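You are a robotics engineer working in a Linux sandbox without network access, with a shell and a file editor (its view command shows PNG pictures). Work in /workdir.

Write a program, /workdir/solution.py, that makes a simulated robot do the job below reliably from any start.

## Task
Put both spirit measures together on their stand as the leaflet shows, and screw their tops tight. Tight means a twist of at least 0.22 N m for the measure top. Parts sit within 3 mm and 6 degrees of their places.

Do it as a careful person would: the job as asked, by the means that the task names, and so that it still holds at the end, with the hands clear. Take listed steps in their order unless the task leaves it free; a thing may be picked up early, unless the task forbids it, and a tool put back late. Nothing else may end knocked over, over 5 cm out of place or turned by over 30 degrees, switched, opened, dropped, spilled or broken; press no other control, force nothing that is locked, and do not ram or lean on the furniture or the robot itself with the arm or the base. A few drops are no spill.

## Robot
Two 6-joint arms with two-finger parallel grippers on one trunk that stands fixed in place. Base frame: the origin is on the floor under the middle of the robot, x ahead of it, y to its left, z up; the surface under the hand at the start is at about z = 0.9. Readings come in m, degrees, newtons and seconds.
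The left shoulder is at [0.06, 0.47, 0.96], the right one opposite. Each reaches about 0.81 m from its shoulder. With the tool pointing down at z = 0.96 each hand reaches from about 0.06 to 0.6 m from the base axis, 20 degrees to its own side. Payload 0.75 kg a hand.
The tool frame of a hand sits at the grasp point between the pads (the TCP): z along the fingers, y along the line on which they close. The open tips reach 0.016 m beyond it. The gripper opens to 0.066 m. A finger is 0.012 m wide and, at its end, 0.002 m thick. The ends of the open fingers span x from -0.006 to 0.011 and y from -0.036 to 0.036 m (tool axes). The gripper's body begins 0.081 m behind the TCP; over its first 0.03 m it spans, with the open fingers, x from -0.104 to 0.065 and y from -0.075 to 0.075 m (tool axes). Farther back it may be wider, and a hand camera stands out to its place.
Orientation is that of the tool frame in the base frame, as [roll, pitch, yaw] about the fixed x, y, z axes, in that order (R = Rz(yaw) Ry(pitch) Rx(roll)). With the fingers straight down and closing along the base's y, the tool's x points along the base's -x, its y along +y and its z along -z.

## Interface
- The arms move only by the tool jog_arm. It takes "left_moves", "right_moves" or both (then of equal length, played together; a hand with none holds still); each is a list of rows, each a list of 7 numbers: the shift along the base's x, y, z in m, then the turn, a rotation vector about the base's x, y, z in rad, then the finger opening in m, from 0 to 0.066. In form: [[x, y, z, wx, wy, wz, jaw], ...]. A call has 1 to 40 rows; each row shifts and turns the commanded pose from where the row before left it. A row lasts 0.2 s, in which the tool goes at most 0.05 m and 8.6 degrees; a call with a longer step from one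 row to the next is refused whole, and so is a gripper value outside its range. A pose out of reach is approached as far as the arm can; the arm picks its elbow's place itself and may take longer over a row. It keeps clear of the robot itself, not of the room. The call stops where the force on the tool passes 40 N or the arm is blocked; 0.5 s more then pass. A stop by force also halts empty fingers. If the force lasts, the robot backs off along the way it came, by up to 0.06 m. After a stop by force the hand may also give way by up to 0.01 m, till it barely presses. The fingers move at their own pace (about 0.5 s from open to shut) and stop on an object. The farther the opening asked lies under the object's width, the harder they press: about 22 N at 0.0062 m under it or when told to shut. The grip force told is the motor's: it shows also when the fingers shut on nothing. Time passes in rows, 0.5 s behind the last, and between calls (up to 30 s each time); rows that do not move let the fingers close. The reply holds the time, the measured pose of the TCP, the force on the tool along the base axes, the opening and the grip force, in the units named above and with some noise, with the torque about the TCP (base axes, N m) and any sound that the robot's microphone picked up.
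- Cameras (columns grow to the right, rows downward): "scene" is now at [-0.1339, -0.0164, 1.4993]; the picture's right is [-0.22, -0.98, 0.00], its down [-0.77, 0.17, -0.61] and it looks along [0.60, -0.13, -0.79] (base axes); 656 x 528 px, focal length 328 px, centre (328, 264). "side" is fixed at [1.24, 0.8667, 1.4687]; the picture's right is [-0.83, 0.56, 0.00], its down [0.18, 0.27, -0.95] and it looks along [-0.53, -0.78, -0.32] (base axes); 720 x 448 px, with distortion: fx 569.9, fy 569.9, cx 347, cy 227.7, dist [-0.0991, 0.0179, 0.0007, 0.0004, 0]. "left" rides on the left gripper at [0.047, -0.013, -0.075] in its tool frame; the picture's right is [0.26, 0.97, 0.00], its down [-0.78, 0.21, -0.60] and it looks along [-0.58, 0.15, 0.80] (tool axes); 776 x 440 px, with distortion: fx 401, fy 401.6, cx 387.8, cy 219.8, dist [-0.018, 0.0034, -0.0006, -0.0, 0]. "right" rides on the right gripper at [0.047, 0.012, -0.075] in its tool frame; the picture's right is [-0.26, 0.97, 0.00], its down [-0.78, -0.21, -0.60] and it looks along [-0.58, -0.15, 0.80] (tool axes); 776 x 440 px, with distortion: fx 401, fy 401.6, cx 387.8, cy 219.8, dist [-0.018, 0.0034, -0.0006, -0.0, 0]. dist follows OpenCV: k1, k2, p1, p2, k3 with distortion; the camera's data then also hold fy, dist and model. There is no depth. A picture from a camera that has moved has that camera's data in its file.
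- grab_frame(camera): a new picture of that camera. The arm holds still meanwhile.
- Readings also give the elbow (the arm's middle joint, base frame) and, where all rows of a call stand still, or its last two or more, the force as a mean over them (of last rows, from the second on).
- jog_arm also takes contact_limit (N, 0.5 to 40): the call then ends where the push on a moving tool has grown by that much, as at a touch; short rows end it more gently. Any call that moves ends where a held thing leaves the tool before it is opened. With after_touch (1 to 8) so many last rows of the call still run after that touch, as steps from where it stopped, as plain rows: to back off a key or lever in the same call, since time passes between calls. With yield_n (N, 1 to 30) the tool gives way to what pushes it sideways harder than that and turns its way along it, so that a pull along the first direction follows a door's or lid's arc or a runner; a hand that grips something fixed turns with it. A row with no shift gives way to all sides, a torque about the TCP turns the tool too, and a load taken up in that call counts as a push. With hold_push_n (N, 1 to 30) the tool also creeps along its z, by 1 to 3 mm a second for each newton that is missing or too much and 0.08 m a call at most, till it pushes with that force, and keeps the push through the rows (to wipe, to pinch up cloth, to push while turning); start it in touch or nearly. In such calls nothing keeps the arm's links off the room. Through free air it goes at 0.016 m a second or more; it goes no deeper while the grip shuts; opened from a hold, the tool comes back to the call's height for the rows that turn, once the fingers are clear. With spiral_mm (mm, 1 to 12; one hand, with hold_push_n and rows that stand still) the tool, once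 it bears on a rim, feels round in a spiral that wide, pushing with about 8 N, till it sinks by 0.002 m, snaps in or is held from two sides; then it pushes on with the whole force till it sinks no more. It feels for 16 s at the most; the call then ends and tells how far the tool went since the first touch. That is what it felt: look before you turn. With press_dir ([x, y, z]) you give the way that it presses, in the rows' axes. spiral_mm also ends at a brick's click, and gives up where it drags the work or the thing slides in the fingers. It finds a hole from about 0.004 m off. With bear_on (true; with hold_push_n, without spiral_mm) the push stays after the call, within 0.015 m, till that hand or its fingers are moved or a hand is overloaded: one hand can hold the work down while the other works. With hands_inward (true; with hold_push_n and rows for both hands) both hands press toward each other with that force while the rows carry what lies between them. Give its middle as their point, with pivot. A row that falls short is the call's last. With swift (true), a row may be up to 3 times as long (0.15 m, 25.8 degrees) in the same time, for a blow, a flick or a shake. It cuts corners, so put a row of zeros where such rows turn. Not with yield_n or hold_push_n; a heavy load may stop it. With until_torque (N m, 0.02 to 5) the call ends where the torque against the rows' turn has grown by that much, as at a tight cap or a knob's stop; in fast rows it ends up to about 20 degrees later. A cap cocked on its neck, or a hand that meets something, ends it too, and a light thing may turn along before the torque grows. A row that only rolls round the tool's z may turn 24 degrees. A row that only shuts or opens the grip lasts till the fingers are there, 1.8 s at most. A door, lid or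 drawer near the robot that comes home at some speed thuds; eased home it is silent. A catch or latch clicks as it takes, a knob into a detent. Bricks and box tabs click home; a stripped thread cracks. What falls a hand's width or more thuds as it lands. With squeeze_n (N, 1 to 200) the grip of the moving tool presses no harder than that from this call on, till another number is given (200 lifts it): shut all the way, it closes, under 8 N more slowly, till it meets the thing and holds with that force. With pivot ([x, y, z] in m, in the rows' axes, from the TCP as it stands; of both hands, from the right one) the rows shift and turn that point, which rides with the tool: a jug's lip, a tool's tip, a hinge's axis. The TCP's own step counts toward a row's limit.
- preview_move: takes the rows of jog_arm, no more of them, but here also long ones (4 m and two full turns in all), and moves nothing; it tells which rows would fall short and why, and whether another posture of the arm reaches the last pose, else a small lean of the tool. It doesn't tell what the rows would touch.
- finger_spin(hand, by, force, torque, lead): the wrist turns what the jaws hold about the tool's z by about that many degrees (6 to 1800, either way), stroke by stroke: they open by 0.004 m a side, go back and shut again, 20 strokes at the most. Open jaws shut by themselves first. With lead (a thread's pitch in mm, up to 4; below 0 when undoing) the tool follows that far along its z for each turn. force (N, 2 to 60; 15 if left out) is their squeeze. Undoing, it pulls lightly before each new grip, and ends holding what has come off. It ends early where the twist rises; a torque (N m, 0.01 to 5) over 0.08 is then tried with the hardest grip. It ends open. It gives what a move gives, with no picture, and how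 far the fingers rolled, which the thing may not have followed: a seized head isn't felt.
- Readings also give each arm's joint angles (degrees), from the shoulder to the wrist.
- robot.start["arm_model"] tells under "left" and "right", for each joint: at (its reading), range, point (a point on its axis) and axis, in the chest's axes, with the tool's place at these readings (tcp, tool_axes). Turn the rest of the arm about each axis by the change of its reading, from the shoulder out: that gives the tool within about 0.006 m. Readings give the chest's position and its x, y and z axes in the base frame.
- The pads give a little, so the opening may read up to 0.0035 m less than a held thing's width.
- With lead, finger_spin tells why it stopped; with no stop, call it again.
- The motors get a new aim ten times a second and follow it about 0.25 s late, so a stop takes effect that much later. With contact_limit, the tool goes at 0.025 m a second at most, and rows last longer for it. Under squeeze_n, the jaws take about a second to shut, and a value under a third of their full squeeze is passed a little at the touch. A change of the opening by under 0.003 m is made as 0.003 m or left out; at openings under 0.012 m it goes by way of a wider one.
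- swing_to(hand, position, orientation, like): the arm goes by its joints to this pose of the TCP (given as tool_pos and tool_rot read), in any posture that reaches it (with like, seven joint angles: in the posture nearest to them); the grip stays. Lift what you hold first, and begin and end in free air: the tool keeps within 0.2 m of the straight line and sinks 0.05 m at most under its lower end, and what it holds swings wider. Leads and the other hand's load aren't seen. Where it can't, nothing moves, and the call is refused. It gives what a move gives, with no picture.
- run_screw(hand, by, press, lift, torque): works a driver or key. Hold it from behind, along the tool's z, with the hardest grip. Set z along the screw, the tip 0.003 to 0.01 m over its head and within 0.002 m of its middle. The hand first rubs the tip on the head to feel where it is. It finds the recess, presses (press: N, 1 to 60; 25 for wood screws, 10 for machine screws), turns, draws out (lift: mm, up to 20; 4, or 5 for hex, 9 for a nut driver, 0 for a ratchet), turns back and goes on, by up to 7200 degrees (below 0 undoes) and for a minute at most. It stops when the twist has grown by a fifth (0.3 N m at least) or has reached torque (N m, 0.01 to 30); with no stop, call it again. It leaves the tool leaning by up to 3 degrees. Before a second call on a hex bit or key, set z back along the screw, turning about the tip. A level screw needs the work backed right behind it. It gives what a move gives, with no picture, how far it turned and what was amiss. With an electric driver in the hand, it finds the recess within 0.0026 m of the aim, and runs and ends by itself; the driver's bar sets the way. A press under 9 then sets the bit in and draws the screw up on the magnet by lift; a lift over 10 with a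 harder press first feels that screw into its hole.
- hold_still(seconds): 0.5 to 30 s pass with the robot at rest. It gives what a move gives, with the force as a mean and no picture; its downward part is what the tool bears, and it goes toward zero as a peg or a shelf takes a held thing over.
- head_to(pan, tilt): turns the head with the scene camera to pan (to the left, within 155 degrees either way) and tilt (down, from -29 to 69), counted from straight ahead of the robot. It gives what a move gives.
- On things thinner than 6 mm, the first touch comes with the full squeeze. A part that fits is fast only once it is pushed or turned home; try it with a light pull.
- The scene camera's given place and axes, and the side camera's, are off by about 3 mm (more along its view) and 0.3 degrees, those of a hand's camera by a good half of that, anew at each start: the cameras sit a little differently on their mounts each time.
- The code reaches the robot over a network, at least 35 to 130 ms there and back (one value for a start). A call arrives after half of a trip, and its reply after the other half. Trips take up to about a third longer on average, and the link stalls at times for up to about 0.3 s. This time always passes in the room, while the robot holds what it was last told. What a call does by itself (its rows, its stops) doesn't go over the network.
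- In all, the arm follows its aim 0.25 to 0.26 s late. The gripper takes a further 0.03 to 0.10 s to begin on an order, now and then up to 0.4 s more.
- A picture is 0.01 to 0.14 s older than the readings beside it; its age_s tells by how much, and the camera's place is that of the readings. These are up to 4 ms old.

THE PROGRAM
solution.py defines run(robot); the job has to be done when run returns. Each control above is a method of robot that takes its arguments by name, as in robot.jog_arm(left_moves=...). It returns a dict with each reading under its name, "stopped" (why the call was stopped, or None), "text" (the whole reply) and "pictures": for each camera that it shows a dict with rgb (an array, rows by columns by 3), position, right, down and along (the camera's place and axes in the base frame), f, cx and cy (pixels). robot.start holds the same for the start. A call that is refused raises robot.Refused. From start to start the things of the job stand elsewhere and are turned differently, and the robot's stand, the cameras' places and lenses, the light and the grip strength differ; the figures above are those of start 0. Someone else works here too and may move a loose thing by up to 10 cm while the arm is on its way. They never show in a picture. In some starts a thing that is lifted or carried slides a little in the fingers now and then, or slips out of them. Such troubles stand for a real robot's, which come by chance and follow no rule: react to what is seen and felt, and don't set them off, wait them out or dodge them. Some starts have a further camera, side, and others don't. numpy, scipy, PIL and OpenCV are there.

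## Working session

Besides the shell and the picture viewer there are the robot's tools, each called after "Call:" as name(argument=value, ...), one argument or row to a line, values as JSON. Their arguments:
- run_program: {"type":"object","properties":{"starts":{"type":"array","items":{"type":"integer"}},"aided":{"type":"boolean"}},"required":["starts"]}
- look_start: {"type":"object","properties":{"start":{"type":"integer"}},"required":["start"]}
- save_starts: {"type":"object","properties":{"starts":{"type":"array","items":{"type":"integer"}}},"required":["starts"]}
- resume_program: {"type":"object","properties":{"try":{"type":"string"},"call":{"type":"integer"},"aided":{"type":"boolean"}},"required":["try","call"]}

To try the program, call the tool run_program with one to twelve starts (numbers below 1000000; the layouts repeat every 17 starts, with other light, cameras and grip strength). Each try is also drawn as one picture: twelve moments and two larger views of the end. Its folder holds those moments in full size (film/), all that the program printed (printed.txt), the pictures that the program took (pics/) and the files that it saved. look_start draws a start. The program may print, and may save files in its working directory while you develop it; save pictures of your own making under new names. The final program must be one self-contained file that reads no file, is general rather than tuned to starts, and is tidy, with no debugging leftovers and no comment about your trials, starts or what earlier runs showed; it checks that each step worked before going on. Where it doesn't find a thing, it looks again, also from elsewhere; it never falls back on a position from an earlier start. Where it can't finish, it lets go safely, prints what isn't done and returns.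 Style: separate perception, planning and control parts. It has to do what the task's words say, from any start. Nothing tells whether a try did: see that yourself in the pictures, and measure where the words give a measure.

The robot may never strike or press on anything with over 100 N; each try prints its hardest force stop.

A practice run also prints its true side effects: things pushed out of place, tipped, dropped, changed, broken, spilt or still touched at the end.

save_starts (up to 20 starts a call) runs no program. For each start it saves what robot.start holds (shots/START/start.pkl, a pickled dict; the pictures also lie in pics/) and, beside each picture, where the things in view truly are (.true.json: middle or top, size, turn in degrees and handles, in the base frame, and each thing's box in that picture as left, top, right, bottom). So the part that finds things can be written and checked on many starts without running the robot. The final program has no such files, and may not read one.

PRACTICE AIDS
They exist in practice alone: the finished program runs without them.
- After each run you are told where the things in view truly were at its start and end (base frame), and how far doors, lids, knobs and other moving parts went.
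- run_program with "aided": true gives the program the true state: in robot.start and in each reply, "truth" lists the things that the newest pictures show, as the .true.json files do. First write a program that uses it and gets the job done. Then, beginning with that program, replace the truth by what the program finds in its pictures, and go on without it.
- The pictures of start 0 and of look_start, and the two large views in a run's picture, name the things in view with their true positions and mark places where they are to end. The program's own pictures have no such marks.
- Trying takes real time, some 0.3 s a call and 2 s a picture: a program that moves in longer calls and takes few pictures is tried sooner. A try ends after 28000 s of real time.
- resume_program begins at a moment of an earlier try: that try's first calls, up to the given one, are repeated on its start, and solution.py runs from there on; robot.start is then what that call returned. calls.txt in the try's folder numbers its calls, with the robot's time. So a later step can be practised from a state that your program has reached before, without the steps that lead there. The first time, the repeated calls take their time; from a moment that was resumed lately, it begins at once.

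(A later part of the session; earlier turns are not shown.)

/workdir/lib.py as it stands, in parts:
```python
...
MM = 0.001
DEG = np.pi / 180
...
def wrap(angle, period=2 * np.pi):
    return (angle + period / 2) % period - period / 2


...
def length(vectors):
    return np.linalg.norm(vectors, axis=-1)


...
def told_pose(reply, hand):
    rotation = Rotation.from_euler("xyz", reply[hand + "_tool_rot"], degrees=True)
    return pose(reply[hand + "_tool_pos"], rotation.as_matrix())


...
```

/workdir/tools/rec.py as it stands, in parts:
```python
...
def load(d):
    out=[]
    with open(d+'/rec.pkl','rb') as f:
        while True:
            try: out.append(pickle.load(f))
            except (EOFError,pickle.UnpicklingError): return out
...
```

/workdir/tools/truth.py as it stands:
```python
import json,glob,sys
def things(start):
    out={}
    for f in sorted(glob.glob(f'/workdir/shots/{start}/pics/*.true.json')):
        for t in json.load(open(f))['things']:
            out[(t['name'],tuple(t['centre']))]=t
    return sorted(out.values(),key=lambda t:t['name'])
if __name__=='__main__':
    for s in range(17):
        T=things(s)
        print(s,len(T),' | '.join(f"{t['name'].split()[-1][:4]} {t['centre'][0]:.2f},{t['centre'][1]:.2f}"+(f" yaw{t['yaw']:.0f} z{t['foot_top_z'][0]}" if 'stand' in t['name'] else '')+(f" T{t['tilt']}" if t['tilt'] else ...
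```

```bash
cd /workdir; cat src/a_geometry.py; cat tools/harness.py tools/rec.py tools/replay.py tools/simplan.py tools/allplan.sh tools/mont.py tools/ed.py
```

```text
"""Assembles two spirit measures on their stand, in the order of the leaflet.

The file has five parts: geometry, models, perception, planning and control.
Lengths are in metres and angles in radians; shapes are written down in millimetres.
"""
import copy
import itertools
from contextlib import contextmanager, suppress
from dataclasses import dataclass
from functools import lru_cache

import cv2
import numpy as np
from scipy.linalg import block_diag
from scipy.spatial import ConvexHull, cKDTree
from scipy.spatial.transform import Rotation

# ======================================================================================
# Geometry
# ======================================================================================

MM = 0.001
DEG = np.pi / 180
TABLE = 0.9
HANDS = ("left", "right")
SHOULDER = {"left": np.array([0.06, 0.47, 0.96]), "right": np.array([0.06, -0.47, 0.96])}
UPPER_ARM, FOREARM, WRIST_TO_TCP = 0.30594, 0.3, 0.2


def turn(axis, angle):
    """Rotation matrices about the x, y or z axis (0, 1, 2)."""
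    i, j = (axis + 1) % 3, (axis + 2) % 3
    matrix = np.zeros(np.shape(angle) + (3, 3))
    matrix[..., axis, axis] = 1
    matrix[..., i, i] = matrix[..., j, j] = np.cos(angle)
    matrix[..., j, i] = np.sin(angle)
    matrix[..., i, j] = -matrix[..., j, i]
    return matrix


def pose(position=(0, 0, 0), rotation=np.eye(3)):
    position = np.asarray(position, float)
    matrix = np.zeros(position.shape[:-1] + (4, 4))
    matrix[..., :3, :3], matrix[..., :3, 3], matrix[..., 3, 3] = rotation, position, 1
    return matrix


def inverse(frame):
    return np.linalg.inv(frame)


def apply(frame, points):
    return np.asarray(points) @ frame[:3, :3].T + frame[:3, 3]


def shifted(frame, shift):
    return pose(frame[:3, 3] + shift, frame[:3, :3])


def raised(frame, height):
    return shifted(frame, (0, 0, height))


def nudged(frame, step):
    """The frame shifted by step[:3] and turned about its own origin by step[3:]."""
    rotation = Rotation.from_rotvec(step[..., 3:]).as_matrix()
    return pose(frame[..., :3, 3] + step[..., :3], rotation @ frame[..., :3, :3])


def difference(start, end):
    """The step that nudges one frame into another."""
    rotation = end[..., :3, :3] @ np.swapaxes(start[..., :3, :3], -1, -2)
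    return np.concatenate([end[..., :3, 3] - start[..., :3, 3],
                           Rotation.from_matrix(rotation).as_rotvec()], -1)


def wrap(angle, period=2 * np.pi):
    return (angle + period / 2) % period - period / 2


def heading(frame):
    return np.arctan2(frame[1, 0], frame[0, 0])


def length(vectors):
    return np.linalg.norm(vectors, axis=-1)


def forward_kinematics(shoulder, joints):
    q = np.moveaxis(joints, -1, 0)
    upper = turn(2, q[0]) @ turn(1, q[1])
    lower = upper @ turn(1, q[2])
    tool = lower @ turn(2, q[3]) @ turn(1, q[4]) @ turn(2, q[5])
    return pose(shoulder + UPPER_ARM * upper[..., 2] + FOREARM * lower[..., 2]
                + WRIST_TO_TCP * tool[..., 2], tool)


def inverse_kinematics(shoulder, tool):
    """Joint angles with the elbow up; beyond its reach the arm comes out stretched."""
    x, y, z = np.moveaxis(tool[..., :3, 3] - WRIST_TO_TCP * tool[..., :3, 2] - shoulder, -1, 0)
    cosine = (x * x + y * y + z * z - UPPER_ARM ** 2 - FOREARM ** 2) / (2 * UPPER_ARM * FOREARM)
    elbow, waist = np.arccos(np.clip(cosine, -1, 1)), np.arctan2(y, x)
    lift = np.arctan2(np.hypot(x, y), z) - np.arctan2(FOREARM * np.sin(elbow),
                                                      UPPER_ARM + FOREARM * np.cos(elbow))
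    wrist = np.swapaxes(turn(2, waist) @ turn(1, lift + elbow), -1, -2) @ tool[..., :3, :3]
    return np.stack([waist, lift, elbow, np.arctan2(wrist[..., 1, 2], wrist[..., 0, 2]),
                     np.arccos(np.clip(wrist[..., 2, 2], -1, 1)),
                     np.arctan2(wrist[..., 2, 1], -wrist[..., 2, 0])], -1)


def pointing(yaw, tilt=0.0):
    """Tool axes with the fingers down, their tips swung out by tilt in the direction yaw."""
    return turn(2, yaw) @ turn(1, np.pi - tilt)


class Tube:
    """An upright cylinder or cone, with or without a bore."""

    def __init__(self, low, high, radius, top_radius=None, bore=0.0, clear=False):
        self.base = np.array([0, 0, low * MM])
        self.height, self.bore, self.clear = (high - low) * MM, bore * MM, clear
        self.radius, self.top_radius = radius * MM, (top_radius or radius) * MM

    def moved(self, shift):
        other = copy.copy(self)
        other.base = self.base + shift
        return other

    def radius_at(self, z):
        return self.radius + (self.top_radius - self.radius) * z / self.height

    def _around(self, radius, z, angle):
        radius, z, angle = np.broadcast_arrays(radius, z, angle)
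        return self.base + np.stack([radius * np.cos(angle), radius * np.sin(angle), z], -1)

    def edges(self, eye, step):
        """Points on the rims and on the two flanks seen from the eye, with their directions."""
        points, tangents = [], []
        for radius, z in ((self.radius, 0), (self.top_radius, self.height), (self.bore, self.height)):
            angle = np.linspace(0, 2 * np.pi, int(np.ceil(2 * np.pi * radius / step)), endpoint=False)
            points.append(self._around(radius, z, angle))
            tangents.append(np.stack([-np.sin(angle), np.cos(angle), 0 * angle], -1))
        x, y, z = eye - self.base
        cosine = self.radius_at(z) / max(np.hypot(x, y), 1e-6)
        if abs(cosine) < 1:
            z = np.arange(step / 2, self.height, step)
            for angle in np.arctan2(y, x) + np.arccos(cosine) * np.array([1, -1]):
                points.append(self._around(self.radius_at(z), z, angle))
                tangents.append(self._around(self.radius_at(z + 1), z + 1, angle) - points[-1])
        return np.vstack(points), np.vstack(tangents)

    def hides(self, points, eye):
        start, way = points - self.base, eye - points
        rise = np.where(np.abs(way[:, 2]) < 1e-9, 1e-9, way[:, 2])
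        ends = np.stack([1e-5 - start[:, 2], self.height - 1e-5 - start[:, 2]]) / rise
        first, last = np.maximum(ends.min(0), 0.6 * MM / length(way)), np.minimum(ends.max(0), 1)
        nearest = -(start * way)[:, :2].sum(1) / np.maximum((way[:, :2] ** 2).sum(1), 1e-12)
        probes = start + np.stack([first, np.clip(nearest, first, last), last])[..., None] * way
        out = length(probes[..., :2])
        inside = (out < self.radius_at(probes[..., 2]) - 0.05 * MM).any(0)
        return inside & (first < last) & (out.max(0) > self.bore) & (not self.clear)

    def skin(self, step):
        angle = np.linspace(0, 2 * np.pi, max(6, int(2 * np.pi * self.radius / step)), endpoint=False)
        count = int(np.ceil(self.height / step))
        z = (np.arange(count)[:, None] + 0.5) * self.height / count
        return np.vstack([self._around(self.radius_at(z), z, angle).reshape(-1, 3),
                          self._around((self.top_radius + self.bore) / 2, self.height, angle)])

    def distance(self, points):
        local = points - self.base
        return np.maximum(length(local[:, :2]) - max(self.radius, self.top_radius),
                          np.abs(local[:, 2] - self.height / 2) - self.height / 2)


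class Oval:
    """A tube that is squashed along y to a share of its width."""

    def __init__(self, tube, share):
        self.tube, self.scale = tube, np.array([1, share, 1])

    def edges(self, eye, step):
        return [values * self.scale for values in self.tube.edges(eye / self.scale, step)]

    def hides(self, points, eye):
        return self.tube.hides(points / self.scale, eye / self.scale)


class Hull:
    """A convex solid, given by its corners."""

    def __init__(self, corners):
        self.corners = np.array(corners) * MM
        self.planes = np.unique(ConvexHull(self.corners).equations.round(9), axis=0)

    def moved(self, shift):
        other = copy.copy(self)
        other.corners = self.corners + shift
        other.planes = np.c_[self.planes[:, :3], self.planes[:, 3] - self.planes[:, :3] @ shift]
        return other

    def hides(self, points, eye):
        way = eye - points
        out = points @ self.planes[:, :3].T + self.planes[:, 3] + 0.05 * MM
        rate = way @ self.planes[:, :3].T
        rate = np.where(np.abs(rate) < 1e-12, 1e-12, rate)
        first = np.where(rate < 0, -out / rate, 0).max(1)
        last = np.where(rate > 0, -out / rate, 1).min(1)
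        return np.maximum(first, 0) < last

    def distance(self, points):
        return (points @ self.planes[:, :3].T + self.planes[:, 3]).max(1)


class Box(Hull):
    def __init__(self, xs, ys, zs):
        super().__init__([(x, y, z) for x in xs for y in ys for z in zs])

    def edges(self, eye, step):
        pairs = [(i, i + bit) for bit in (1, 2, 4) for i in range(8) if not i & bit]
        return along_lines(self.corners[np.array(pairs)], step)

    def skin(self, step):
        low, high = self.corners[0], self.corners[7]
        axes = [np.linspace(a, b, int((b - a) / step) + 2) for a, b in zip(low, high)]
        points = np.stack(np.meshgrid(*axes), -1).reshape(-1, 3)
        return points[self.distance(points) > -1e-6]


def along_lines(lines, step):
    """Evenly spaced points on line segments, with their directions."""
    points, tangents = [], []
    for start, end in lines:
        count = int(length(end - start) / step) + 1
        points.append(start + (np.arange(count)[:, None] + 0.5) / count * (end - start))
        tangents.append(np.tile((end - start) / length(end - start), (count, 1)))
    return np.vstack(points), np.vstack(tangents)


def moved(shape, shift):
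    return [solid.moved(np.asarray(shift, float)) for solid in shape]


def hidden(shape, points, eye):
    return np.any([solid.hides(points, eye) for solid in shape], 0)


def skin(shape, step):
    return np.vstack([solid.skin(step) for solid in shape])


"""Dev only: logging, overlays and checkpoints round the real program."""
import pickle,os,time,functools,traceback
import numpy as np,cv2,lib
from lib import *
from rec import Rec,say
np.set_printoptions(precision=1,suppress=True,linewidth=200)
def consts():
    C={('K',k.name):k for k in PARTS+[STAND]}|{('R',r.name):r for r in RODS}
    for k in PARTS:
        for i,r in enumerate(rests_of(k)): C['rest',k.name,i]=r
    return C
def save(obj,robot,name):
    ids={id(v):k for k,v in consts().items()};ids[id(robot)]=('robot',)
    class P(pickle.Pickler):
        def persistent_id(s,o): return ids.get(id(o))
    with open(name+'.ck','wb') as f: P(f).dump(obj)
def restore(path,robot):
    C=consts()
    class U(pickle.Unpickler):
        def persistent_load(s,k): return robot if k==('robot',) else C[k]
    return U(open(path,'rb')).load()
def overlay(view,items,name=None,crop=None,zoom=1):
    im=cv2.resize(np.ascontiguousarray(view.picture.rgb[...,::-1]),None,fx=zoom,fy=zoom,interpolation=cv2.INTER_CUBIC)
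    for shape,frame,col in items:
        p,n,s=view.outline(shape,frame,4.0)
        for u in view.project(apply(frame,p)): cv2.circle(im,tuple(int(v) for v in (u+.5)*zoom),0 if zoom<2 else 1,col,-1)
    if crop: im=im[crop[1]*zoom:crop[3]*zoom,crop[0]*zoom:crop[2]*zoom]
    if name: cv2.imwrite(name,im,[cv2.IMWRITE_JPEG_QUALITY,92])
    return im
G={};U=np.r_[[MM]*3,[DEG]*3]
def hook(cls,name,before=None,after=None):
    f=getattr(cls,name)
    @functools.wraps(f)
    def g(*a,**k):
        c=before(*a,**k) if before else None
        try: r=f(*a,**k)
        except (Setback,Stuck) as e:
            if not hasattr(e,'told'): e.told=1;log('!!',type(e).__name__,name,str(e)[:160])
            raise
        if after: after(r,c,*a,**k)
        return r
    setattr(cls,name,g)
def log(*a): r=G['robot'];say(f"{r.n:4d} {r.clock:5.0f}",*a)
def shot(v,items,tag): overlay(v,items,f"o{G['robot'].n:04d}_{tag}.jpg")
def truth(kind,p,rad=.05):
    return [(t['centre'],t['yaw'],t['tilt']) for t in G['robot'].last.get('truth',[]) if t['name']==kind.name and length(np.array(t['centre'][:2])-p[:2])<rad]
def instrument():
    GREEN=(0,255,0);loc=lib.locate
    def locate(*a,**k): f=loc(*a,**k);G.setdefault('fits',[]).append(f);G['fits']=G['fits'][-4:];return f
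    lib.locate=locate
    def ck(j,tag):
        if not j.loaded_arm(): save(j,G['robot'],f"c{G['robot'].n:04d}")
        log('==',tag)
    hook(Job,'mount',lambda j,k,r:k in j.bench.stacks[r] or ck(j,f'{k.name} {r.name}'))
    hook(Job,'bring_stand',lambda j:ck(j,'bring'))
    hook(Job,'survey',after=lambda r,c,j:log('survey',len(j.bench.loose),j.bench.stand.place*(1000,1000,1/DEG),f'cpu {time.process_time():.0f}'))
    hook(Job,'search',lambda j,k:log('?? search',k.name),lambda r,c,j,k:log('   found after',len(r),[(t.place*(1000,1000,1/DEG),t.rest[2,2:].round(3).tolist()) for t in j.bench.of_kind(k)]))
    hook(Job,'pick_up',lambda j,p:log('pick',p.thing.kind.name,p.hand,p.thing.place[:2]*1000,stance_of(p.hand,p.frame@p.grasp)[3:]/DEG),lambda r,c,j,p:None)
    hook(Job,'set_down',after=lambda r,c,j,*a,**k:log('  down',j.bench.loose[-1].place[:2]*1000))
    hook(Job,'drag',lambda j,g:log('drag to',g*(1000,1000,1/DEG)))
    hook(Job,'put_on',lambda j,a,r:save(j,G['robot'],f"c{G['robot'].n:04d}p") if a.load[0] in (TOP,RING,CORK) else None)
    for n in ('advance','finish','look_at_load'): hook(Job,n)
    hook(Job,'draw_back',lambda j:log('  draw back'))
    def off(j,a):
        p=apply(inverse(j.bench.stand.frame),a.part[:3,3]);p[0]-=np.sign(p[0])*.052;return p/MM
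    hook(Job,'pass_rim',lambda j,a,rim:off(j,a),lambda r,c,j,a,rim:log('  rim',f'{rim/MM:.0f}',c-(0,0,rim/MM),'->',off(j,a)-(0,0,rim/MM)))
    hook(Job,'drop_ring',lambda a,s:log('  ring at',(a.tool-s)[:3,3]/MM),lambda r,c,a,s:log('  tamped',(a.tool-s)[:3,3]/MM));Job.drop_ring=staticmethod(Job.drop_ring)
    hook(Job,'let_go',lambda j,a,r:log('  let go',off(j,a) if length(off(j,a)[:2])<20 else f'z {j.height_of(a)/MM:.1f}',f'gap {a.gap/MM:.1f}') if a.load else 0)
    def told(r,c,a,*x,**k):
        t=[l for l in a.reply['text'].split('\n') if not l.startswith(('left_','right_','chest','head','clock','right joints','left joints','stopped'))]
        log('  ~',f"{a.reply['clock']-c[0]:.0f}s dz {(a.tool[2,3]-c[1])/MM:.1f}",str(a.reply['stopped'])[:110],t)
    for n in ('press','spin'): hook(Arm,n,lambda a,*x,**k:(a.reply['clock'],a.tool[2,3]),told)
    def conf(r,c,b,v,t):
        f=G['fits'][-1];m=merit_of(b.behind_stand(v),t,f);log('  see',f'{m:.2f}',((b.rig.camera(v)@f.frame)[:3,3]-c[:3,3])/MM,'' if r else truth(t.kind,t.place,.15));shot(v,[(t.kind.shape,f.frame,GREEN)],'see')
    hook(Bench,'confirm',lambda b,v,t:t.frame,conf)
    def held(r,c,b,v,k,h):
        if r is None: log('  held NONE');shot(v,[],'held');return
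        log('  held',*[f'{f.support:.2f}' for f in G['fits'][-2:]],difference(np.eye(4),inverse(h)@r)/U,f'gap {v.opening/MM:.1f}');shot(v,[(k.gripped,inverse(b.rig.camera_on_hand(v.hand))@r,GREEN)],'held')
    hook(Bench,'sight_held',after=held)
    def st(r,c,b,v,s,sp): log('  stand',f'{s/MM:.0f}mm sup {r.support:.2f} share {r.share:.2f} off {b.rods_moved(v,r)/MM:.1f}',f'yaw {wrap(heading(b.rig.camera(v)@r.frame)-b.stand.place[2])/DEG:.1f}');shot(v,[(b.assembly(),r.frame,(0,0,255))],'stand')
    hook(Bench,'fit_stand',after=st)
    def mo(r,c,b,v,k,rod,*a,**kw):
        log('  seat',f'{r[0]:.2f}',difference(np.eye(4),r[1])/U,truth(k,apply(b.stand.frame,rod.at(0)),.03));shot(b.behind_stand(v),[(k.shape,G['fits'][-1].frame,GREEN)],'seat')
    hook(Bench,'sight_mounted',after=mo)
def main(robot,checkpoint=None,body=None):
    robot=G['robot']=Rec(robot);instrument()
    if checkpoint:
        job=restore('/workdir/runs/'+checkpoint+'.ck',robot);robot.n=int(os.path.basename(checkpoint)[1:5])
        Job.__init__=lambda j,r:j.__dict__.update(job.__dict__);Job.survey=lambda j:None
    if body: Job.work=body
    try: lib.run(robot)
    except Exception: say(traceback.format_exc());print('CRASH')
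    log('end',f'cpu {time.process_time():.0f}')
import pickle,time
class Rec:
    """Records every call and reply to rec.pkl."""
    def __init__(s,robot):
        s._r=robot;s.start=robot.start;s.Refused=robot.Refused;s._f=open('rec.pkl','wb');s.n=0;s.last=robot.start;s.clock=0;s.note('start',{},robot.start)
    def note(s,*a): pickle.dump(a,s._f);s._f.flush()
    def __getattr__(s,name):
        def call(**kw):
            s.n+=1
            try: r=getattr(s._r,name)(**kw)
            except s.Refused as e: s.note(name,kw,str(e));raise
            s.note(name,kw,r);s.last=r;s.clock=r.get('clock',s.clock);return r
        return call
def load(d):
    out=[]
    with open(d+'/rec.pkl','rb') as f:
        while True:
            try: out.append(pickle.load(f))
            except (EOFError,pickle.UnpicklingError): return out
def say(*a):
    with open('log.txt','a') as f: print(*a,file=f)
"""Replays the replies of a recorded run to the present program (open loop), as long as the calls match in kind."""
import sys,os,pickle,resource,time; sys.path[:0]=['/workdir','/workdir/tools']
import harness,lib
class Done(BaseException): pass
class Fake:
    class Refused(Exception): pass
    def __init__(s,d,upto): s.f=open(d+'/rec.pkl','rb');s.start=pickle.load(s.f)[2];s.left=upto
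    def __getattr__(s,name):
        def call(**kw):
            n,k,r=pickle.load(s.f);s.left-=1
            if n!=name or s.left<0: raise Done(n,name)
            return r
        return call
if __name__=='__main__':
    d=os.path.abspath(sys.argv[1]);os.makedirs('/tmp/rp',exist_ok=True);os.chdir('/tmp/rp');open('log.txt','w')
    try: harness.main(Fake(d,int(sys.argv[2])))
    except Done as e: print('done',e)
    print(open('log.txt').read()[-1500:],resource.getrusage(0).ru_maxrss/1e3,'MB',time.process_time())
import sys; sys.path[:0]=['/workdir','/workdir/tools']
from lib import *
from truth import things
import os,pickle,time,plot
K={k.name:k for k in PARTS};ims=[]
for s in map(int,sys.argv[1:]):
    b=Bench(None);P=Planner(b);t0=time.time()
    if s<12:
        e,st,L=pickle.load(open(f'view/lay{s}.pkl','rb'));b.stand=Thing(STAND,st,UPRIGHT);b.loose=[Thing(K[n],p,rests_of(K[n])[0]) for n,p in L];b.chart([])
        b.bare,b.unknown,_=pickle.load(open(f'view/chart{s}.pkl','rb'))
    else:
        T=things(s);pl=lambda t:np.r_[t['centre'][:2],t['yaw']*DEG]
        b.stand=[Thing(STAND,pl(t),UPRIGHT) for t in T if 'stand' in t['name']][0];b.loose=[Thing(K[t['name']],pl(t),rests_of(K[t['name']])[0]) for t in T if t['name'] in K];b.chart([])
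        g=np.vstack([b.bare,b.unknown]);sd=ConvexHull(b.bare).equations;m=(g@sd[:,:2].T+sd[:,2]).max(1)<.012;b.bare,b.unknown=g[m],g[~m]
    b._note_holders();im=plot.canvas()
    for p in b.bare: im[plot.px(p)[::-1]]=(0,200,0)
    for t in b.loose+[b.stand]: plot.draw(im,t.kind.name,t.place[:2],t.place[2])
    if 'SEED' in os.environ: rng=np.random.default_rng(int(os.environ['SEED'])+s);b.stand.place[2]+=np.pi*rng.integers(2)
    h=P.main_hand();log=[]
    def ferry(t,useful,avoid=(),h=h):
        r=P.ferry(t,h,useful,avoid)
        if r is None: log.append('NOFERRY '+t.kind.name);return False
        pk,spot=r;f=P.setting_down(pk.hand,t.kind,inverse(pk.grasp),spot,t);cv2.arrowedLine(im,plot.px(t.place),plot.px(spot),(0,0,255) if len(avoid) else (255,0,0),1,tipLength=.1);t.place,t.rest=place_of(f),UPRIGHT;log.append('f'+pk.hand[0]);return True
    def mount(kind,rod):
        c=[t for t in b.loose if t.kind is kind]
        if c:
            o=[p for p in (P.direct(t,rod) for t in c) if p]
            if not o:
                hs=P.mounters(kind,rod)
                if hs and ferry(min(c,key=lambda t:length(t.place[:2]-b.stand.place[:2])),lambda t:P.direct(t,rod),h=h if h in hs else hs[0]): o=[p for p in (P.direct(t,rod) for t in c) if p]
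            if not o: log.append('-');return False
            p=min(o,key=lambda p:p.cost);m=P.mounting(p.hand,kind,inverse(p.grasp),rod);b.loose.remove(p.thing);log.append(f'{p.hand[0].upper()}{np.arccos(-p.grasp[2,2])/DEG:.0f}'+(f'^{(m.release-rod.seats[kind])/MM:.0f}' if m.release>rod.seats[kind] else ''))
        b.stacks[rod].append(kind);return True
    mount(BAR,max(RODS,key=lambda r:length(apply(b.stand.frame,r.at(0))-SHOULDER[h])));goal=P.stand_goal(h)
    if goal is None: log.append('NOGOAL')
    else:
        for t in P.in_the_way(goal): ferry(t,lambda t:t not in P.in_the_way(goal) and next(P.picks(t),None),[P.sweep(goal,.01)])
        for k in range(8):
            if P.within_reach(h,b.stand.place): break
            d=P.drag(goal)
            if d is None: log.append('NODRAG');break
            hand,rod,way,shift=d;log.append('D'+hand[0])
            for j in range(10):
                F=b.stand.frame;A=apply(F,rod.at(0))+shift/10;dy=(shift/10)@F[:3,1]*np.sign(rod.offset)/.244;y=b.stand.place[2]+dy;b.stand.place=np.r_[A[:2]-rod.offset*np.array([np.cos(y),np.sin(y)]),y]
            plot.draw(im,'measure stand',b.stand.place[:2],b.stand.place[2])
    t1=time.time()
    for kind,rod in LEAFLET:
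        if kind not in b.stacks[rod] and not mount(kind,rod): b.stacks[rod].append(kind);log.append('FAIL')
    print(s,' '.join(log),f'{t1-t0:.0f}s {time.time()-t1:.0f}s',flush=True);cv2.putText(im,str(s),(4,16),0,.6,(0,0,0),1);cv2.imwrite(f'view/plan{s}.png',im)
export OMP_NUM_THREADS=1; cd /workdir; (timeout 500 python3 tools/simplan.py 0 1 2 3 4 5 6 7 > /tmp/a.txt 2>&1 &  timeout 500 python3 tools/simplan.py 8 9 10 11 12 13 14 15 16 > /tmp/b.txt 2>&1; wait); cat /tmp/a.txt /tmp/b.txt
python3 tools/mont.py $(for i in $(seq 0 16); do echo view/plan$i.png; done) -c 3
import sys
from PIL import Image, ImageDraw
def mont(files,out,cols=2,rot=False,scale=1,crop=None):
    ims=[Image.open(f).convert('RGB') for f in files]
    if crop: ims=[i.crop(crop) for i in ims]
    if rot: ims=[i.rotate(180) for i in ims]
    if scale!=1: ims=[i.resize((int(i.width*scale),int(i.height*scale)),Image.LANCZOS) for i in ims]
    w=max(i.width for i in ims);h=max(i.height for i in ims)
    M=Image.new('RGB',(w*cols,h*((len(ims)+cols-1)//cols)))
    for k,i in enumerate(ims):
        ImageDraw.Draw(i).text((3,3),files[k].split('/')[-1],fill=(255,255,0))
        M.paste(i,((k%cols)*w,(k//cols)*h))
    M.save(out)
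if __name__=='__main__':
    import argparse
    a=argparse.ArgumentParser();a.add_argument('f',nargs='+');a.add_argument('-o',default='/workdir/view/m.png');a.add_argument('-c',type=int,default=2);a.add_argument('-r',action='store_true');a.add_argument('-s',type=float,default=1);a.add_argument('--crop',type=int,nargs=4)
    a=a.parse_args();mont(a.f,a.o,a.c,a.r,a.s,a.crop)
def sub(p,*pairs):
    p='/workdir/'+p;s=open(p).read()
    for a,b in pairs:
        assert s.count(a)==1,(p,a,s.count(a))
        s=s.replace(a,b)
    open(p,'w').write(s)
```

```bash
cd /workdir; cut -c1-170 runs/028_start104/log.txt | head -70; echo ======; cut -c1-170 runs/028_start105/log.txt | grep -v '  stand 2mm\|held\|let go' | head -70
```

```text
  29    69 survey 16 [394.9 -50.2 268.3] cpu 83
  29    69 == push bar 25 ml
  29    69 pick push bar left [284.4 132.2] [ 5.1 30. ]
  32   106   see 0.83 [-0.8 -0.5 -0.3] 
  38   114   held 0.45 0.46 [-0.   0.2  0.9  1.  -1.8  1.5] gap 23.3
  40   117   held 0.49 0.47 [-0.1 -0.1  0.1 -0.1 -0.4 -0.5] gap 23.3
  40   117   stand 2mm sup 0.79 share 0.41 off 0.8 yaw -0.3
  46   126   rim 126 [-0.3 -0.1  2.1] -> [ 1.   0.9 -5.2]
  52   140   ~ 6s dz -26.9 stopped in row 2 (left hand): it sank and bears again, or is held from two sides; the commanded pose is now th ['the left tool went since the f
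  52   140   rim 52 [0.4 0.5 2.1] -> [ -0.1   0.9 -29.9]
  53   141   let go [ 0.   0.8 22. ] gap 23.3
  57   147   stand 2mm sup 0.73 share 0.95 off 2.0 yaw -0.5
  57   147   seat 1.12 [ 0.1 -0.3 -2.6 -0.1  1.5 -0.3] [([0.397, 0.007, 0.928], -93.0, 0)]
  59   150   stand 2mm sup 0.79 share 0.91 off 0.8 yaw 0.5
  59   150   seat 1.09 [ 0.1  0.1 -1.8 -0.1  0.5 -0.7] [([0.397, 0.007, 0.928], -93.0, 0)]
  59   150 == bring
  59   150 drag to [ 390.  -140.   -67.9]
  61   154   stand 2mm sup 0.71 share 0.95 off 0.7 yaw 0.1
  69   171   stand 2mm sup 0.38 share 0.90 off 5.5 yaw 1.4
  69   171   stand 10mm sup 0.71 share 0.88 off 16.9 yaw -6.3
  69   171 pick valve body right [ 330.6 -220.7] [ 0. 20.]
  72   182   see 0.88 [ -5.6 -10.6  -0.7] 
  78   191   held 0.56 0.51 [-1.3 -1.6  0.8  2.3  1.1 -0. ] gap 36.3
  80   193   held 0.64 0.65 [-0.2  0.4  0.1  1.2  0.4 -0. ] gap 36.3
  82   196   let go z 0.1 gap 36.3
  84   199   down [ 369.  -309.5]
  84   199 drag to [ 390.  -140.   -67.9]
  86   202   stand 2mm sup 0.74 share 0.94 off 0.6 yaw 0.0
  94   217   stand 2mm sup 0.77 share 0.94 off 7.7 yaw 3.6
  94   217 drag to [ 390.  -140.   -67.9]
  97   228   stand 2mm sup 0.74 share 0.96 off 1.0 yaw 0.2
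 105   242   stand 2mm sup 0.74 share 0.91 off 2.0 yaw 0.7
 105   242 drag to [ 390.  -140.   -67.9]
 107   244   stand 2mm sup 0.75 share 0.94 off 0.8 yaw 0.0
 115   259   stand 2mm sup 0.73 share 0.92 off 1.1 yaw 0.6
 115   259 drag to [ 390.  -140.   -67.9]
 117   261   stand 2mm sup 0.74 share 0.93 off 1.2 yaw 0.0
 125   276   stand 2mm sup 0.75 share 0.91 off 0.9 yaw 0.5
 125   276 drag to [ 390.  -140.   -67.9]
 128   286   stand 2mm sup 0.77 share 0.99 off 0.8 yaw -0.2
 136   300   stand 2mm sup 0.79 share 0.97 off 1.5 yaw 0.4
 136   300 drag to [ 390.  -140.   -67.9]
 139   311   stand 2mm sup 0.73 share 0.95 off 0.6 yaw 0.2
 147   326   stand 2mm sup 0.75 share 0.90 off 1.0 yaw 0.3
 147   326 drag to [ 390.  -140.   -67.9]
 149   328   stand 2mm sup 0.73 share 0.93 off 0.6 yaw 0.0
 157   342   stand 2mm sup 0.73 share 0.91 off 0.3 yaw 0.3
 157   342 drag to [ 390.  -140.   -67.9]
 159   344   stand 2mm sup 0.74 share 0.93 off 0.4 yaw 0.0
 167   358   stand 2mm sup 0.73 share 0.90 off 0.8 yaw 0.2
 167   358 drag to [ 390.  -140.   -67.9]
 169   360   stand 2mm sup 0.73 share 0.93 off 0.3 yaw -0.0
 177   375   stand 2mm sup 0.74 share 0.90 off 0.8 yaw 0.1
 177   375 drag to [ 390.  -140.   -67.9]
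 179   377   stand 2mm sup 0.74 share 0.93 off 0.6 yaw 0.0
 187   391   stand 2mm sup 0.74 share 0.91 off 0.3 yaw 0.1
 187   391 !! Stuck bring_stand the stand cannot be brought within reach
 188   398 end cpu 97
======
  29    67 survey 16 [555.2  66.1 277.2] cpu 86
  29    67 == push bar 25 ml
  29    67 pick push bar left [423.4 118.4] [ 2.8 35. ]
  32   104   see 0.83 [ 0.3  0.4 -0.3] 
  48   139   ~ 13s dz -70.4 None []
  48   139   rim 126 [-1.4 -1.1 -3.6] -> [ -0.4  -1.6 -73.2]
  52   144   rim 52 [0.7 0.  1.6] -> [ 0.4 -0.2 -8.5]
  57   152   seat 1.11 [ 0.1  0.1 -1.7  0.7  1.  -0.2] [([0.553, 0.118, 0.928], -83.0, 0)]
  57   152 == bring
  57   152 pick cork collar right [ 435.5 -167.8] [ 0. 10.]
  60   165   see 1.04 [ 0.4 -0.2  0. ] 
  72   181   down [ 391.3 -159.1]
  72   181 pick spring left [475.2 119.9] [ 0. 35.]
  75   192   see 0.90 [-0.5  0.6  0.5] 
  87   212   down [ 390.9 -111.7]
  87   212 pick measure top right [ 559.2 -100.4] [-15.1  35. ]
  90   226   see 1.01 [-0.5 -0.8  0.7] 
 102   249   down [ 428.9 -429.6]
 102   249 pick spring left [473.   63.1] [ 0. 20.]
 105   259   see 1.01 [ 0.3 -0.6 -0.6] 
 118   276   down [390.1 -11.2]
 118   276 pick valve body right [ 427.2 -230.3] [ 0. 10.]
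 121   288   see 1.00 [-1.  -0.4  0.6] 
 135   310   down [ 560.  -467.8]
 135   310 drag to [ 450.  -240.   253.2]
 146   336 pick tall chamber right [ 594.1 -175.2] [ 0. 30.]
 149   347   see 1.06 [-1.7 -1.6  1.5] 
 162   366   down [ 619.9 -271.6]
 162   366 pick plunger right [419.  -78.6] [ 0. 10.]
 164   372   see 0.96 [ 0.1 -0.4 -0. ] 
 178   390   down [391. -61.]
 178   390 pick cork collar right [ 391.3 -159.1] [ 0. 10.]
 180   393   see 1.04 [-1.9  0.8 -0.3] 
 192   415   down [ 560.3 -371.8]
 192   415 pick spring right [ 390.9 -111.7] [ 0. 30.]
 194   422   see 1.06 [-1.3 -0.9 -1.1] 
 208   442   down [389.3  49.8]
 208   442 drag to [ 450.  -240.   253.2]
 215   457   draw back
 217   462 pick plunger right [391. -61.] [ 0. 10.]
 219   466   see 1.01 [-1.  -0.1 -0.3] 
 231   486   down [ 570.7 -280.2]
 231   486 !! Stuck bring_stand the stand cannot be brought within reach
 232   491 end cpu 108
```

View /workdir/start0/pics/000_scene.png

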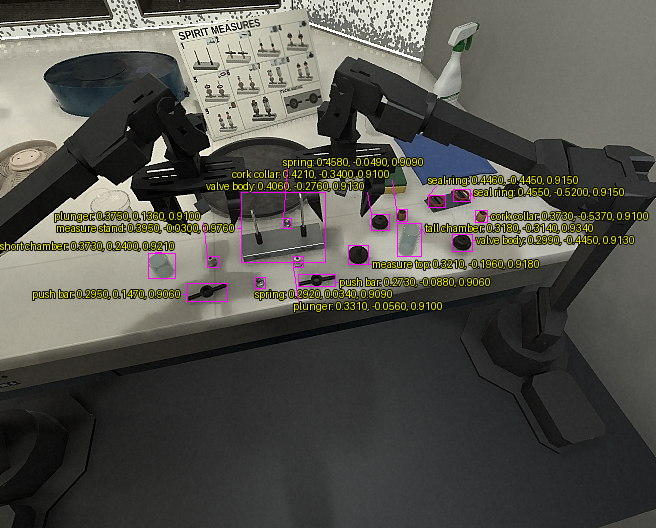

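```bash
cd /workdir; cat > tools/calls.py <<'E'
import sys; sys.path[:0]=['/workdir','/workdir/tools']
from rec import load
import numpy as np
np.set_printoptions(precision=1,suppress=True,linewidth=220)
R=load('runs/'+sys.argv[1])
for i in range(int(sys.argv[2]),min(int(sys.argv[3])+1,len(R))):
    n,k,r=R[i]
    if isinstance(r,str): print(i,n,'REFUSED',r[:200]);continue
    h='left' if 'left_moves' in k or k.get('hand')=='left' or k.get('camera')=='left' else 'right'
    if n=='grab_frame':
        print(i,n,k,[(t['centre'],t['yaw'],t['tilt']) for t in r.get('truth',[]) if len(sys.argv)>4 and sys.argv[4] in t['name']]);continue
    m=np.array(k.get(h+'_moves',[[0]*7]))
    print(i,f"{r['clock']:.0f}",n[:4],h[0],len(m),m[:,:3].sum(0)*1000,f'j{m[-1,6]*1000:.0f}','|',np.array(r[h+'_tool_pos'])*1000,f"g{r[h+'_finger_gap']*1000:.1f}",'F',np.array(r[h+'_wrist_force']),str(r['stopped'] or '')[:130])
E
python3 tools/calls.py 028_start104 60 70 stand;python3 tools/calls.py 028_start104 86 94 stand; python3 tools/calls.py 028_start104 107 115 stand;  python3 tools/calls.py 028_start105 137 146 stand;python3 tools/calls.py 028_start105 210 217 stand
```

```text
60 154 jog_ l 9 [48.2 37.1  7.8] j66 | [ 320.7   77.8 1109.4] g65.9 F [ 4.3 -8.3  4.3] 
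61 grab_frame {'camera': 'left'} [([0.395, -0.045, 0.976], -91.0, 0)]
62 157 jog_ l 8 [  50.2  -26.9 -115.4] j30 | [ 367.5   55.7 1009.6] g31.1 F [ 0.7 -2.5  2.3] 
63 160 jog_ l 14 [ 27.4 -49.  -47.7] j30 | [395.   10.6 954.8] g31.1 F [-4.7  6.9 -1.8] 
64 162 jog_ l 2 [0. 0. 0.] j0 | [395.2  10.6 954.9] g13.7 F [-4.6  7.9 -0.3] 
65 165 jog_ l 15 [-24.7 -93.5   0.6] j0 | [393.5 -68.6 953.9] g13.7 F [-0.7 19.9  0. ] 
66 166 jog_ l 2 [0. 0. 0.] j30 | [386.7 -74.1 953.9] g30.7 F [-2.3 17.3 -1.2] 
67 168 jog_ l 8 [-18.7  47.5  73.7] j30 | [ 354.3  -37.9 1006.6] g29.6 F [-0.8  1.7 -4.6] 
68 171 jog_ l 9 [-27.8  40.3  85.7] j66 | [ 326.1    1.7 1114. ] g65.9 F [-4.4 10.3 -6.7] 
69 grab_frame {'camera': 'left'} [([0.382, -0.118, 0.976], -97.0, 0)]
70 179 jog_ l 29 [-80.5 474.6  33.8] j66 | [ 248.   475.4 1154.7] g65.9 F [ 4.3 -1.   5.1] 
86 grab_frame {'camera': 'right'} [([0.382, -0.118, 0.976], -97.0, 0)]
87 205 jog_ r 8 [  50.6   17.3 -115.9] j30 | [ 332.4 -201.9 1010.1] g30.0 F [-0.2  0.5  2.8] 
88 208 jog_ r 14 [ 40.6  34.9 -45.9] j30 | [ 371.2 -169.7  958.8] g30.0 F [-4.5 -3.4 -1.9] 
89 210 jog_ r 2 [0. 0. 0.] j0 | [ 372.1 -170.5  958.8] g13.7 F [-4.1 -4.5 -0.1] 
90 211 jog_ r 7 [ 36.5 -14.1  -0.5] j0 | [ 397.6 -174.6  958.9] g13.7 F [-15.   -1.3   2. ] 
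91 213 jog_ r 2 [0. 0. 0.] j30 | [ 403.3 -180.1  957.3] g30.3 F [-8.4 -1.5  1.3] 
92 215 jog_ r 8 [-42.2 -27.3  68.7] j30 | [ 367.3 -209.8 1014.4] g29.6 F [ 0.8  0.7 -3. ] 
93 217 jog_ r 9 [-69.2 -12.5  96.1] j66 | [ 302.5 -220.8 1114.1] g65.9 F [-0.1  0.2 -2.7] 
94 grab_frame {'camera': 'right'} [([0.397, -0.121, 0.976], -88.0, 0)]
107 grab_frame {'camera': 'left'} [([0.396, -0.122, 0.976], -87.0, 0)]
108 247 jog_ l 8 [  38.4  -28.6 -115.4] j30 | [ 362.9  -18.7 1008.6] g29.6 F [ 1.2 -3.2  2.6] 
109 250 jog_ l 14 [ 27.  -51.3 -45.4] j30 | [391.3 -66.9 958.8] g29.6 F [-6.   9.5 -1.5] 
110 251 jog_ l 2 [0. 0. 0.] j0 | [391.5 -66.7 958.9] g13.7 F [-4.3  7.4  0.6] 
111 253 jog_ l 6 [-20.6 -17.    0.3] j0 | [391.7 -67.9 959.6] g13.7 F [-1.8 21.9 -0.8] 
112 254 jog_ l 2 [0. 0. 0.] j30 | [384.5 -73.5 959.4] g30.7 F [ 1.  13.3 -0.3] 
113 256 jog_ l 8 [-14.2  51.4  67.8] j30 | [ 357.  -35. 1006.] g29.6 F [-0.4  1.4 -3.8] 
114 259 jog_ l 10 [-32.1  37.5  86.5] j66 | [ 325.     1.8 1116. ] g65.9 F [-5.7 10.4 -7.1] 
115 grab_frame {'camera': 'left'} [([0.395, -0.123, 0.976], -86.0, 0)]
137 319 jog_ l 22 [ 192.8 -308.4  -68.3] j66 | [ 452.2  155.3 1096.4] g65.6 F [-4.1  4.5 -1.9] 
138 grab_frame {'camera': 'left'} [([0.56, 0.067, 0.976], -82.0, 0)]
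139 322 jog_ l 8 [ 60.6   2.8 -93.1] j30 | [ 513.   157.4 1011.1] g28.9 F [ 1.1 -0.2  3.6] 
140 325 jog_ l 14 [ 38.3 -38.3 -50.4] j30 | [549.5 122.6 952.4] g28.9 F [-7.6  5.1 -2.2] 
141 326 jog_ l 2 [0. 0. 0.] j0 | [550.3 123.3 953.1] g13.8 F [-4.8  4.5  3.3] 
142 330 jog_ l 15 [-26.5 -96.9  -1.4] j0 | [543.1  48.  951.8] g13.8 F [-7.8 19.4  0. ] 
143 331 jog_ l 2 [0. 0. 0.] j30 | [537.7  40.4 951.5] g31.6 F [-7.  16.2  0.1] 
144 333 jog_ l 8 [-30.7  37.7  74.7] j30 | [ 495.2   61.8 1002. ] g29.7 F [-0.7  0.5 -4. ] 
145 336 jog_ l 9 [-40.5  28.   87.9] j66 | [ 453.7   88.6 1114.7] g65.9 F [-6.8  6.5 -5.3] 
146 grab_frame {'camera': 'left'} [([0.551, -0.006, 0.976], -80.0, 0)]
210 grab_frame {'camera': 'right'} [([0.551, -0.006, 0.976], -80.0, 0)]
211 449 jog_ r 9 [  65.9   18.8 -106. ] j30 | [ 514.2  -81.3 1020.2] g30.0 F [-0.4 -0.2  2.6] 
212 452 jog_ r 14 [ 36.5  35.9 -52.5] j30 | [548.9 -45.3 962.8] g30.0 F [-8.  -6.2 -1.6] 
213 454 jog_ r 2 [0. 0. 0.] j0 | [551.1 -47.1 962.5] g13.8 F [-8.8 -7.5  0. ] 
214 456 jog_ r 15 [-44.4 -90.6  13.6] j0 | [526.7 -90.8 955.7] g0.0 F [-3.7 -2.3 -0.9] stopped in row 7 (right hand): the held thing left the tool; the commanded pose is now the measured one
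215 457 jog_ r 2 [0. 0. 0.] j30 | [527.  -91.2 955.9] g30.0 F [-1.3 -1.4 -1.6] 
216 458 jog_ r 2 [0. 0. 0.] j30 | [527.  -91.1 956. ] g30.0 F [-1.1 -0.5 -0.2] 
217 462 jog_ r 13 [  3.4   0.6 131.7] j30 | [ 531.9  -87.6 1097. ] g30.0 F [-7.5 -7.  -4.1] 
```

```bash
cd /workdir; cat > /tmp/dr.py <<'E'
import sys,glob; sys.path[:0]=['/workdir','/workdir/tools']
from rec import load
from lib import *
np.set_printoptions(precision=0,suppress=True,linewidth=220)
for d in sorted(glob.glob('runs/028_*')):
    R=load(d)
    for i,(n,k,r) in enumerate(R):
        if k.get('squeeze_n')==200:
            h='left' if 'left_moves' in k else 'right'
            k2,r2=R[i+1][1:]
            if h+'_moves' not in k2: continue
            m=np.array(k2[h+'_moves'])[:,:3].sum(0);T=told_pose(r,h);T2=told_pose(r2,h)
            if length(m)<.045: continue
            yaw=np.arctan2(-T[0,1],T[1,1]);rel=wrap(np.arctan2(m[1],m[0])-yaw)
            print(d[-3:],i,h[0],f'rel {rel/DEG:.0f} cmd {length(m[:2])/MM:.0f} got {length((T2-T)[:2,3])/MM:.0f} dz {(T2-T)[2,3]/MM:.0f} gap {r[h+"_finger_gap"]/MM:.1f} {r2[h+"_finger_gap"]/MM:.1f} grip {r[h+"_grasp_force"]}',np.array(r2[h+'_wrist_force']),(r2['stopped'] or '')[:40])
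E
python3 /tmp/dr.py; python3 - <<'E'
import sys; sys.path[:0]=['/workdir','/workdir/tools']
from truth import things
for s in range(17):
    T=things(s);t=[t for t in T if 'stand' in t['name']][0];print(s,t['centre'][:2],t['yaw'],end=' | ')
E
```

```text
102 105 l rel -62 cmd 100 got 83 dz -3 gap 13.6 13.6 grip 22.8 [-3. 21.  0.] 
103 105 l rel -68 cmd 102 got 85 dz -2 gap 13.6 13.6 grip 31.4 [-2. 19.  1.] 
103 115 l rel -63 cmd 101 got 83 dz -2 gap 13.6 13.6 grip 30.4 [-1. 21.  1.] 
104 64 l rel -46 cmd 97 got 79 dz -1 gap 13.7 13.7 grip 32.9 [-1. 20.  0.] 
105 141 l rel -64 cmd 100 got 76 dz -1 gap 13.8 13.8 grip 19.7 [-8. 19.  0.] 
105 213 r rel -157 cmd 101 got 50 dz -7 gap 13.8 0.0 grip 20.4 [-4. -2. -1.] stopped in row 7 (right hand): the held 
106 94 l rel -62 cmd 99 got 84 dz -1 gap 13.8 13.8 grip 32.8 [-1. 17.  1.] 
106 105 r rel -159 cmd 67 got 60 dz -0 gap 13.6 13.8 grip 33.5 [ 7. 13. -6.] 
108 76 r rel -157 cmd 101 got 49 dz -0 gap 13.8 0.0 grip 33.2 [ 0. -1. -0.] stopped in row 7 (right hand): the held 
108 115 r rel -155 cmd 101 got 93 dz -0 gap 13.8 13.8 grip 33.4 [ 9. 16. -4.] 
108 125 r rel -149 cmd 93 got 84 dz 0 gap 13.8 13.5 grip 32.3 [ 3. 15. -6.] 
109 74 r rel 176 cmd 102 got 96 dz -1 gap 13.7 13.9 grip 29.7 [12. 13. -4.] 
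109 98 r rel 179 cmd 45 got 38 dz 0 gap 13.7 13.7 grip 30.5 [11. 12. -4.] 
110 120 l rel -65 cmd 101 got 84 dz -1 gap 13.7 13.7 grip 32.4 [-1. 17. -0.] 
110 131 r rel -163 cmd 51 got 43 dz -0 gap 13.6 13.7 grip 33.1 [ 7. 15. -2.] 
111 87 r rel -171 cmd 101 got 96 dz 3 gap 13.6 0.0 grip 33.0 [2. 1. 2.] stopped in row 13 (right hand): the held
111 145 r rel -169 cmd 92 got 67 dz 3 gap 13.8 0.0 grip 33.3 [-1. -1.  0.] stopped in row 10 (right hand): the held
111 158 r rel -165 cmd 54 got 46 dz -0 gap 13.6 13.8 grip 32.7 [ 6. 15. -5.] 
112 91 r rel -171 cmd 101 got 94 dz 1 gap 13.7 13.7 grip 33.0 [ 7. 16. -4.] 
112 116 l rel -60 cmd 49 got 29 dz -0 gap 13.7 13.7 grip 32.8 [ 0. 21.  2.] 
113 111 l rel -82 cmd 101 got 86 dz -0 gap 13.7 13.8 grip 26.2 [ 0. 14.  1.] 
113 137 l rel -75 cmd 87 got 73 dz 0 gap 13.7 13.8 grip 25.8 [ 1. 13.  3.] 
0 [0.395, -0.03] -90.0 | 1 [0.408, 0.075] -93.0 | 2 [0.395, -0.045] -91.0 | 3 [0.56, 0.067] -82.0 | 4 [0.393, 0.022] 101.0 | 5 [0.459, -0.036] -95.0 | 6 [0.387, 0.065] -86.0 | 7 [0.407, -0.019] -91.0 | 8 [0.421, -0.023] 93.0 | 9 [0.383, 0.025] -97.0 | 10 [0.355, 0.031] -77.0 | 11 [0.458, -0.013] -90.0 | 12 [0.415, 0.073] -92.0 | 13 [0.41, 0.093] -88.0 | 14 [0.399, 0.004] -91.0 | 15 [0.452, 0.132] 77.0 | 16 [0.378, -0.004] -95.0 | 
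```

```bash
cd /workdir; for s in 103 108 107; do echo == $s; grep -n -B4 '!!' runs/028_start$s/log.txt | cut -c1-200 | head -14; done
```

```text
== 103
75- 207   444   down [298.1  47.2]
76- 207   444 pick spring right [298.1  47.2] [-15.1  30. ]
77- 210   459   see 1.01 [ 0.3 -0.5 -0.2] 
78- 217   469   held 0.49 0.50 [-0.3 -0.  -0.7 -0.5  1.7  0. ] gap 18.3
79: 218   474 !! Setback put_on stopped in row 21 (right hand): the arm was blocked (upper arm on something outside); the commanded pose is now the measured one
80- 218   474   draw back
81: 221   478 !! Setback put_on stopped in row 4 (right hand): the arm was blocked (upper arm on something outside); the commanded pose is now the measured one
82- 221   478   draw back
83: 224   482 !! Setback put_on stopped in row 4 (right hand): the arm was blocked (upper arm on something outside); the commanded pose is now the measured one
84- 224   482   draw back
85: 227   487 !! Setback put_on stopped in row 4 (right hand): the arm was blocked (upper arm on something outside); the commanded pose is now the measured one
86- 227   487   draw back
87: 230   491 !! Setback put_on stopped in row 3 (right hand): the arm was blocked (upper arm on something outside); the commanded pose is now the measured one
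88- 230   491   draw back
== 108
18-  69   176   let go z 0.8 gap 12.7
19-  71   179   down [ 239.7 -130.8]
20-  71   179 drag to [ 350.  -130.   262.3]
21-  73   182   stand 2mm sup 0.77 share 0.94 off 0.6 yaw 0.1
22:  78   193 !! Setback drag stopped in row 7 (right hand): the held thing left the tool; the commanded pose is now the measured one
--
81- 218   464   stand 2mm sup 0.72 share 0.95 off 1.7 yaw -0.3
82- 218   464 pick spring right [250.4 -99.3] [ 0. 30.]
83- 220   467   see 1.01 [ 0.1  1.8 -0.2] 
84- 227   477   held 0.53 0.60 [ 0.2  0.2 -0.5 -0.4  2.9  0. ] gap 17.8
85: 228   480 !! Setback put_on stopped in row 12 (right hand): the arm was blocked (upper arm on something outside); the commanded pose is now the measured one
86- 228   480   draw back
87: 231   484 !! Setback put_on stopped in row 3 (right hand): the arm was blocked (upper arm on something outside); the commanded pose is now the measured one
88- 231   484   draw back
== 107
1-  29    70 ?? search measure top
2:  72   198 !! Setback search stopped in row 5 (right hand): the arm was blocked; the commanded pose is now the measured one
```

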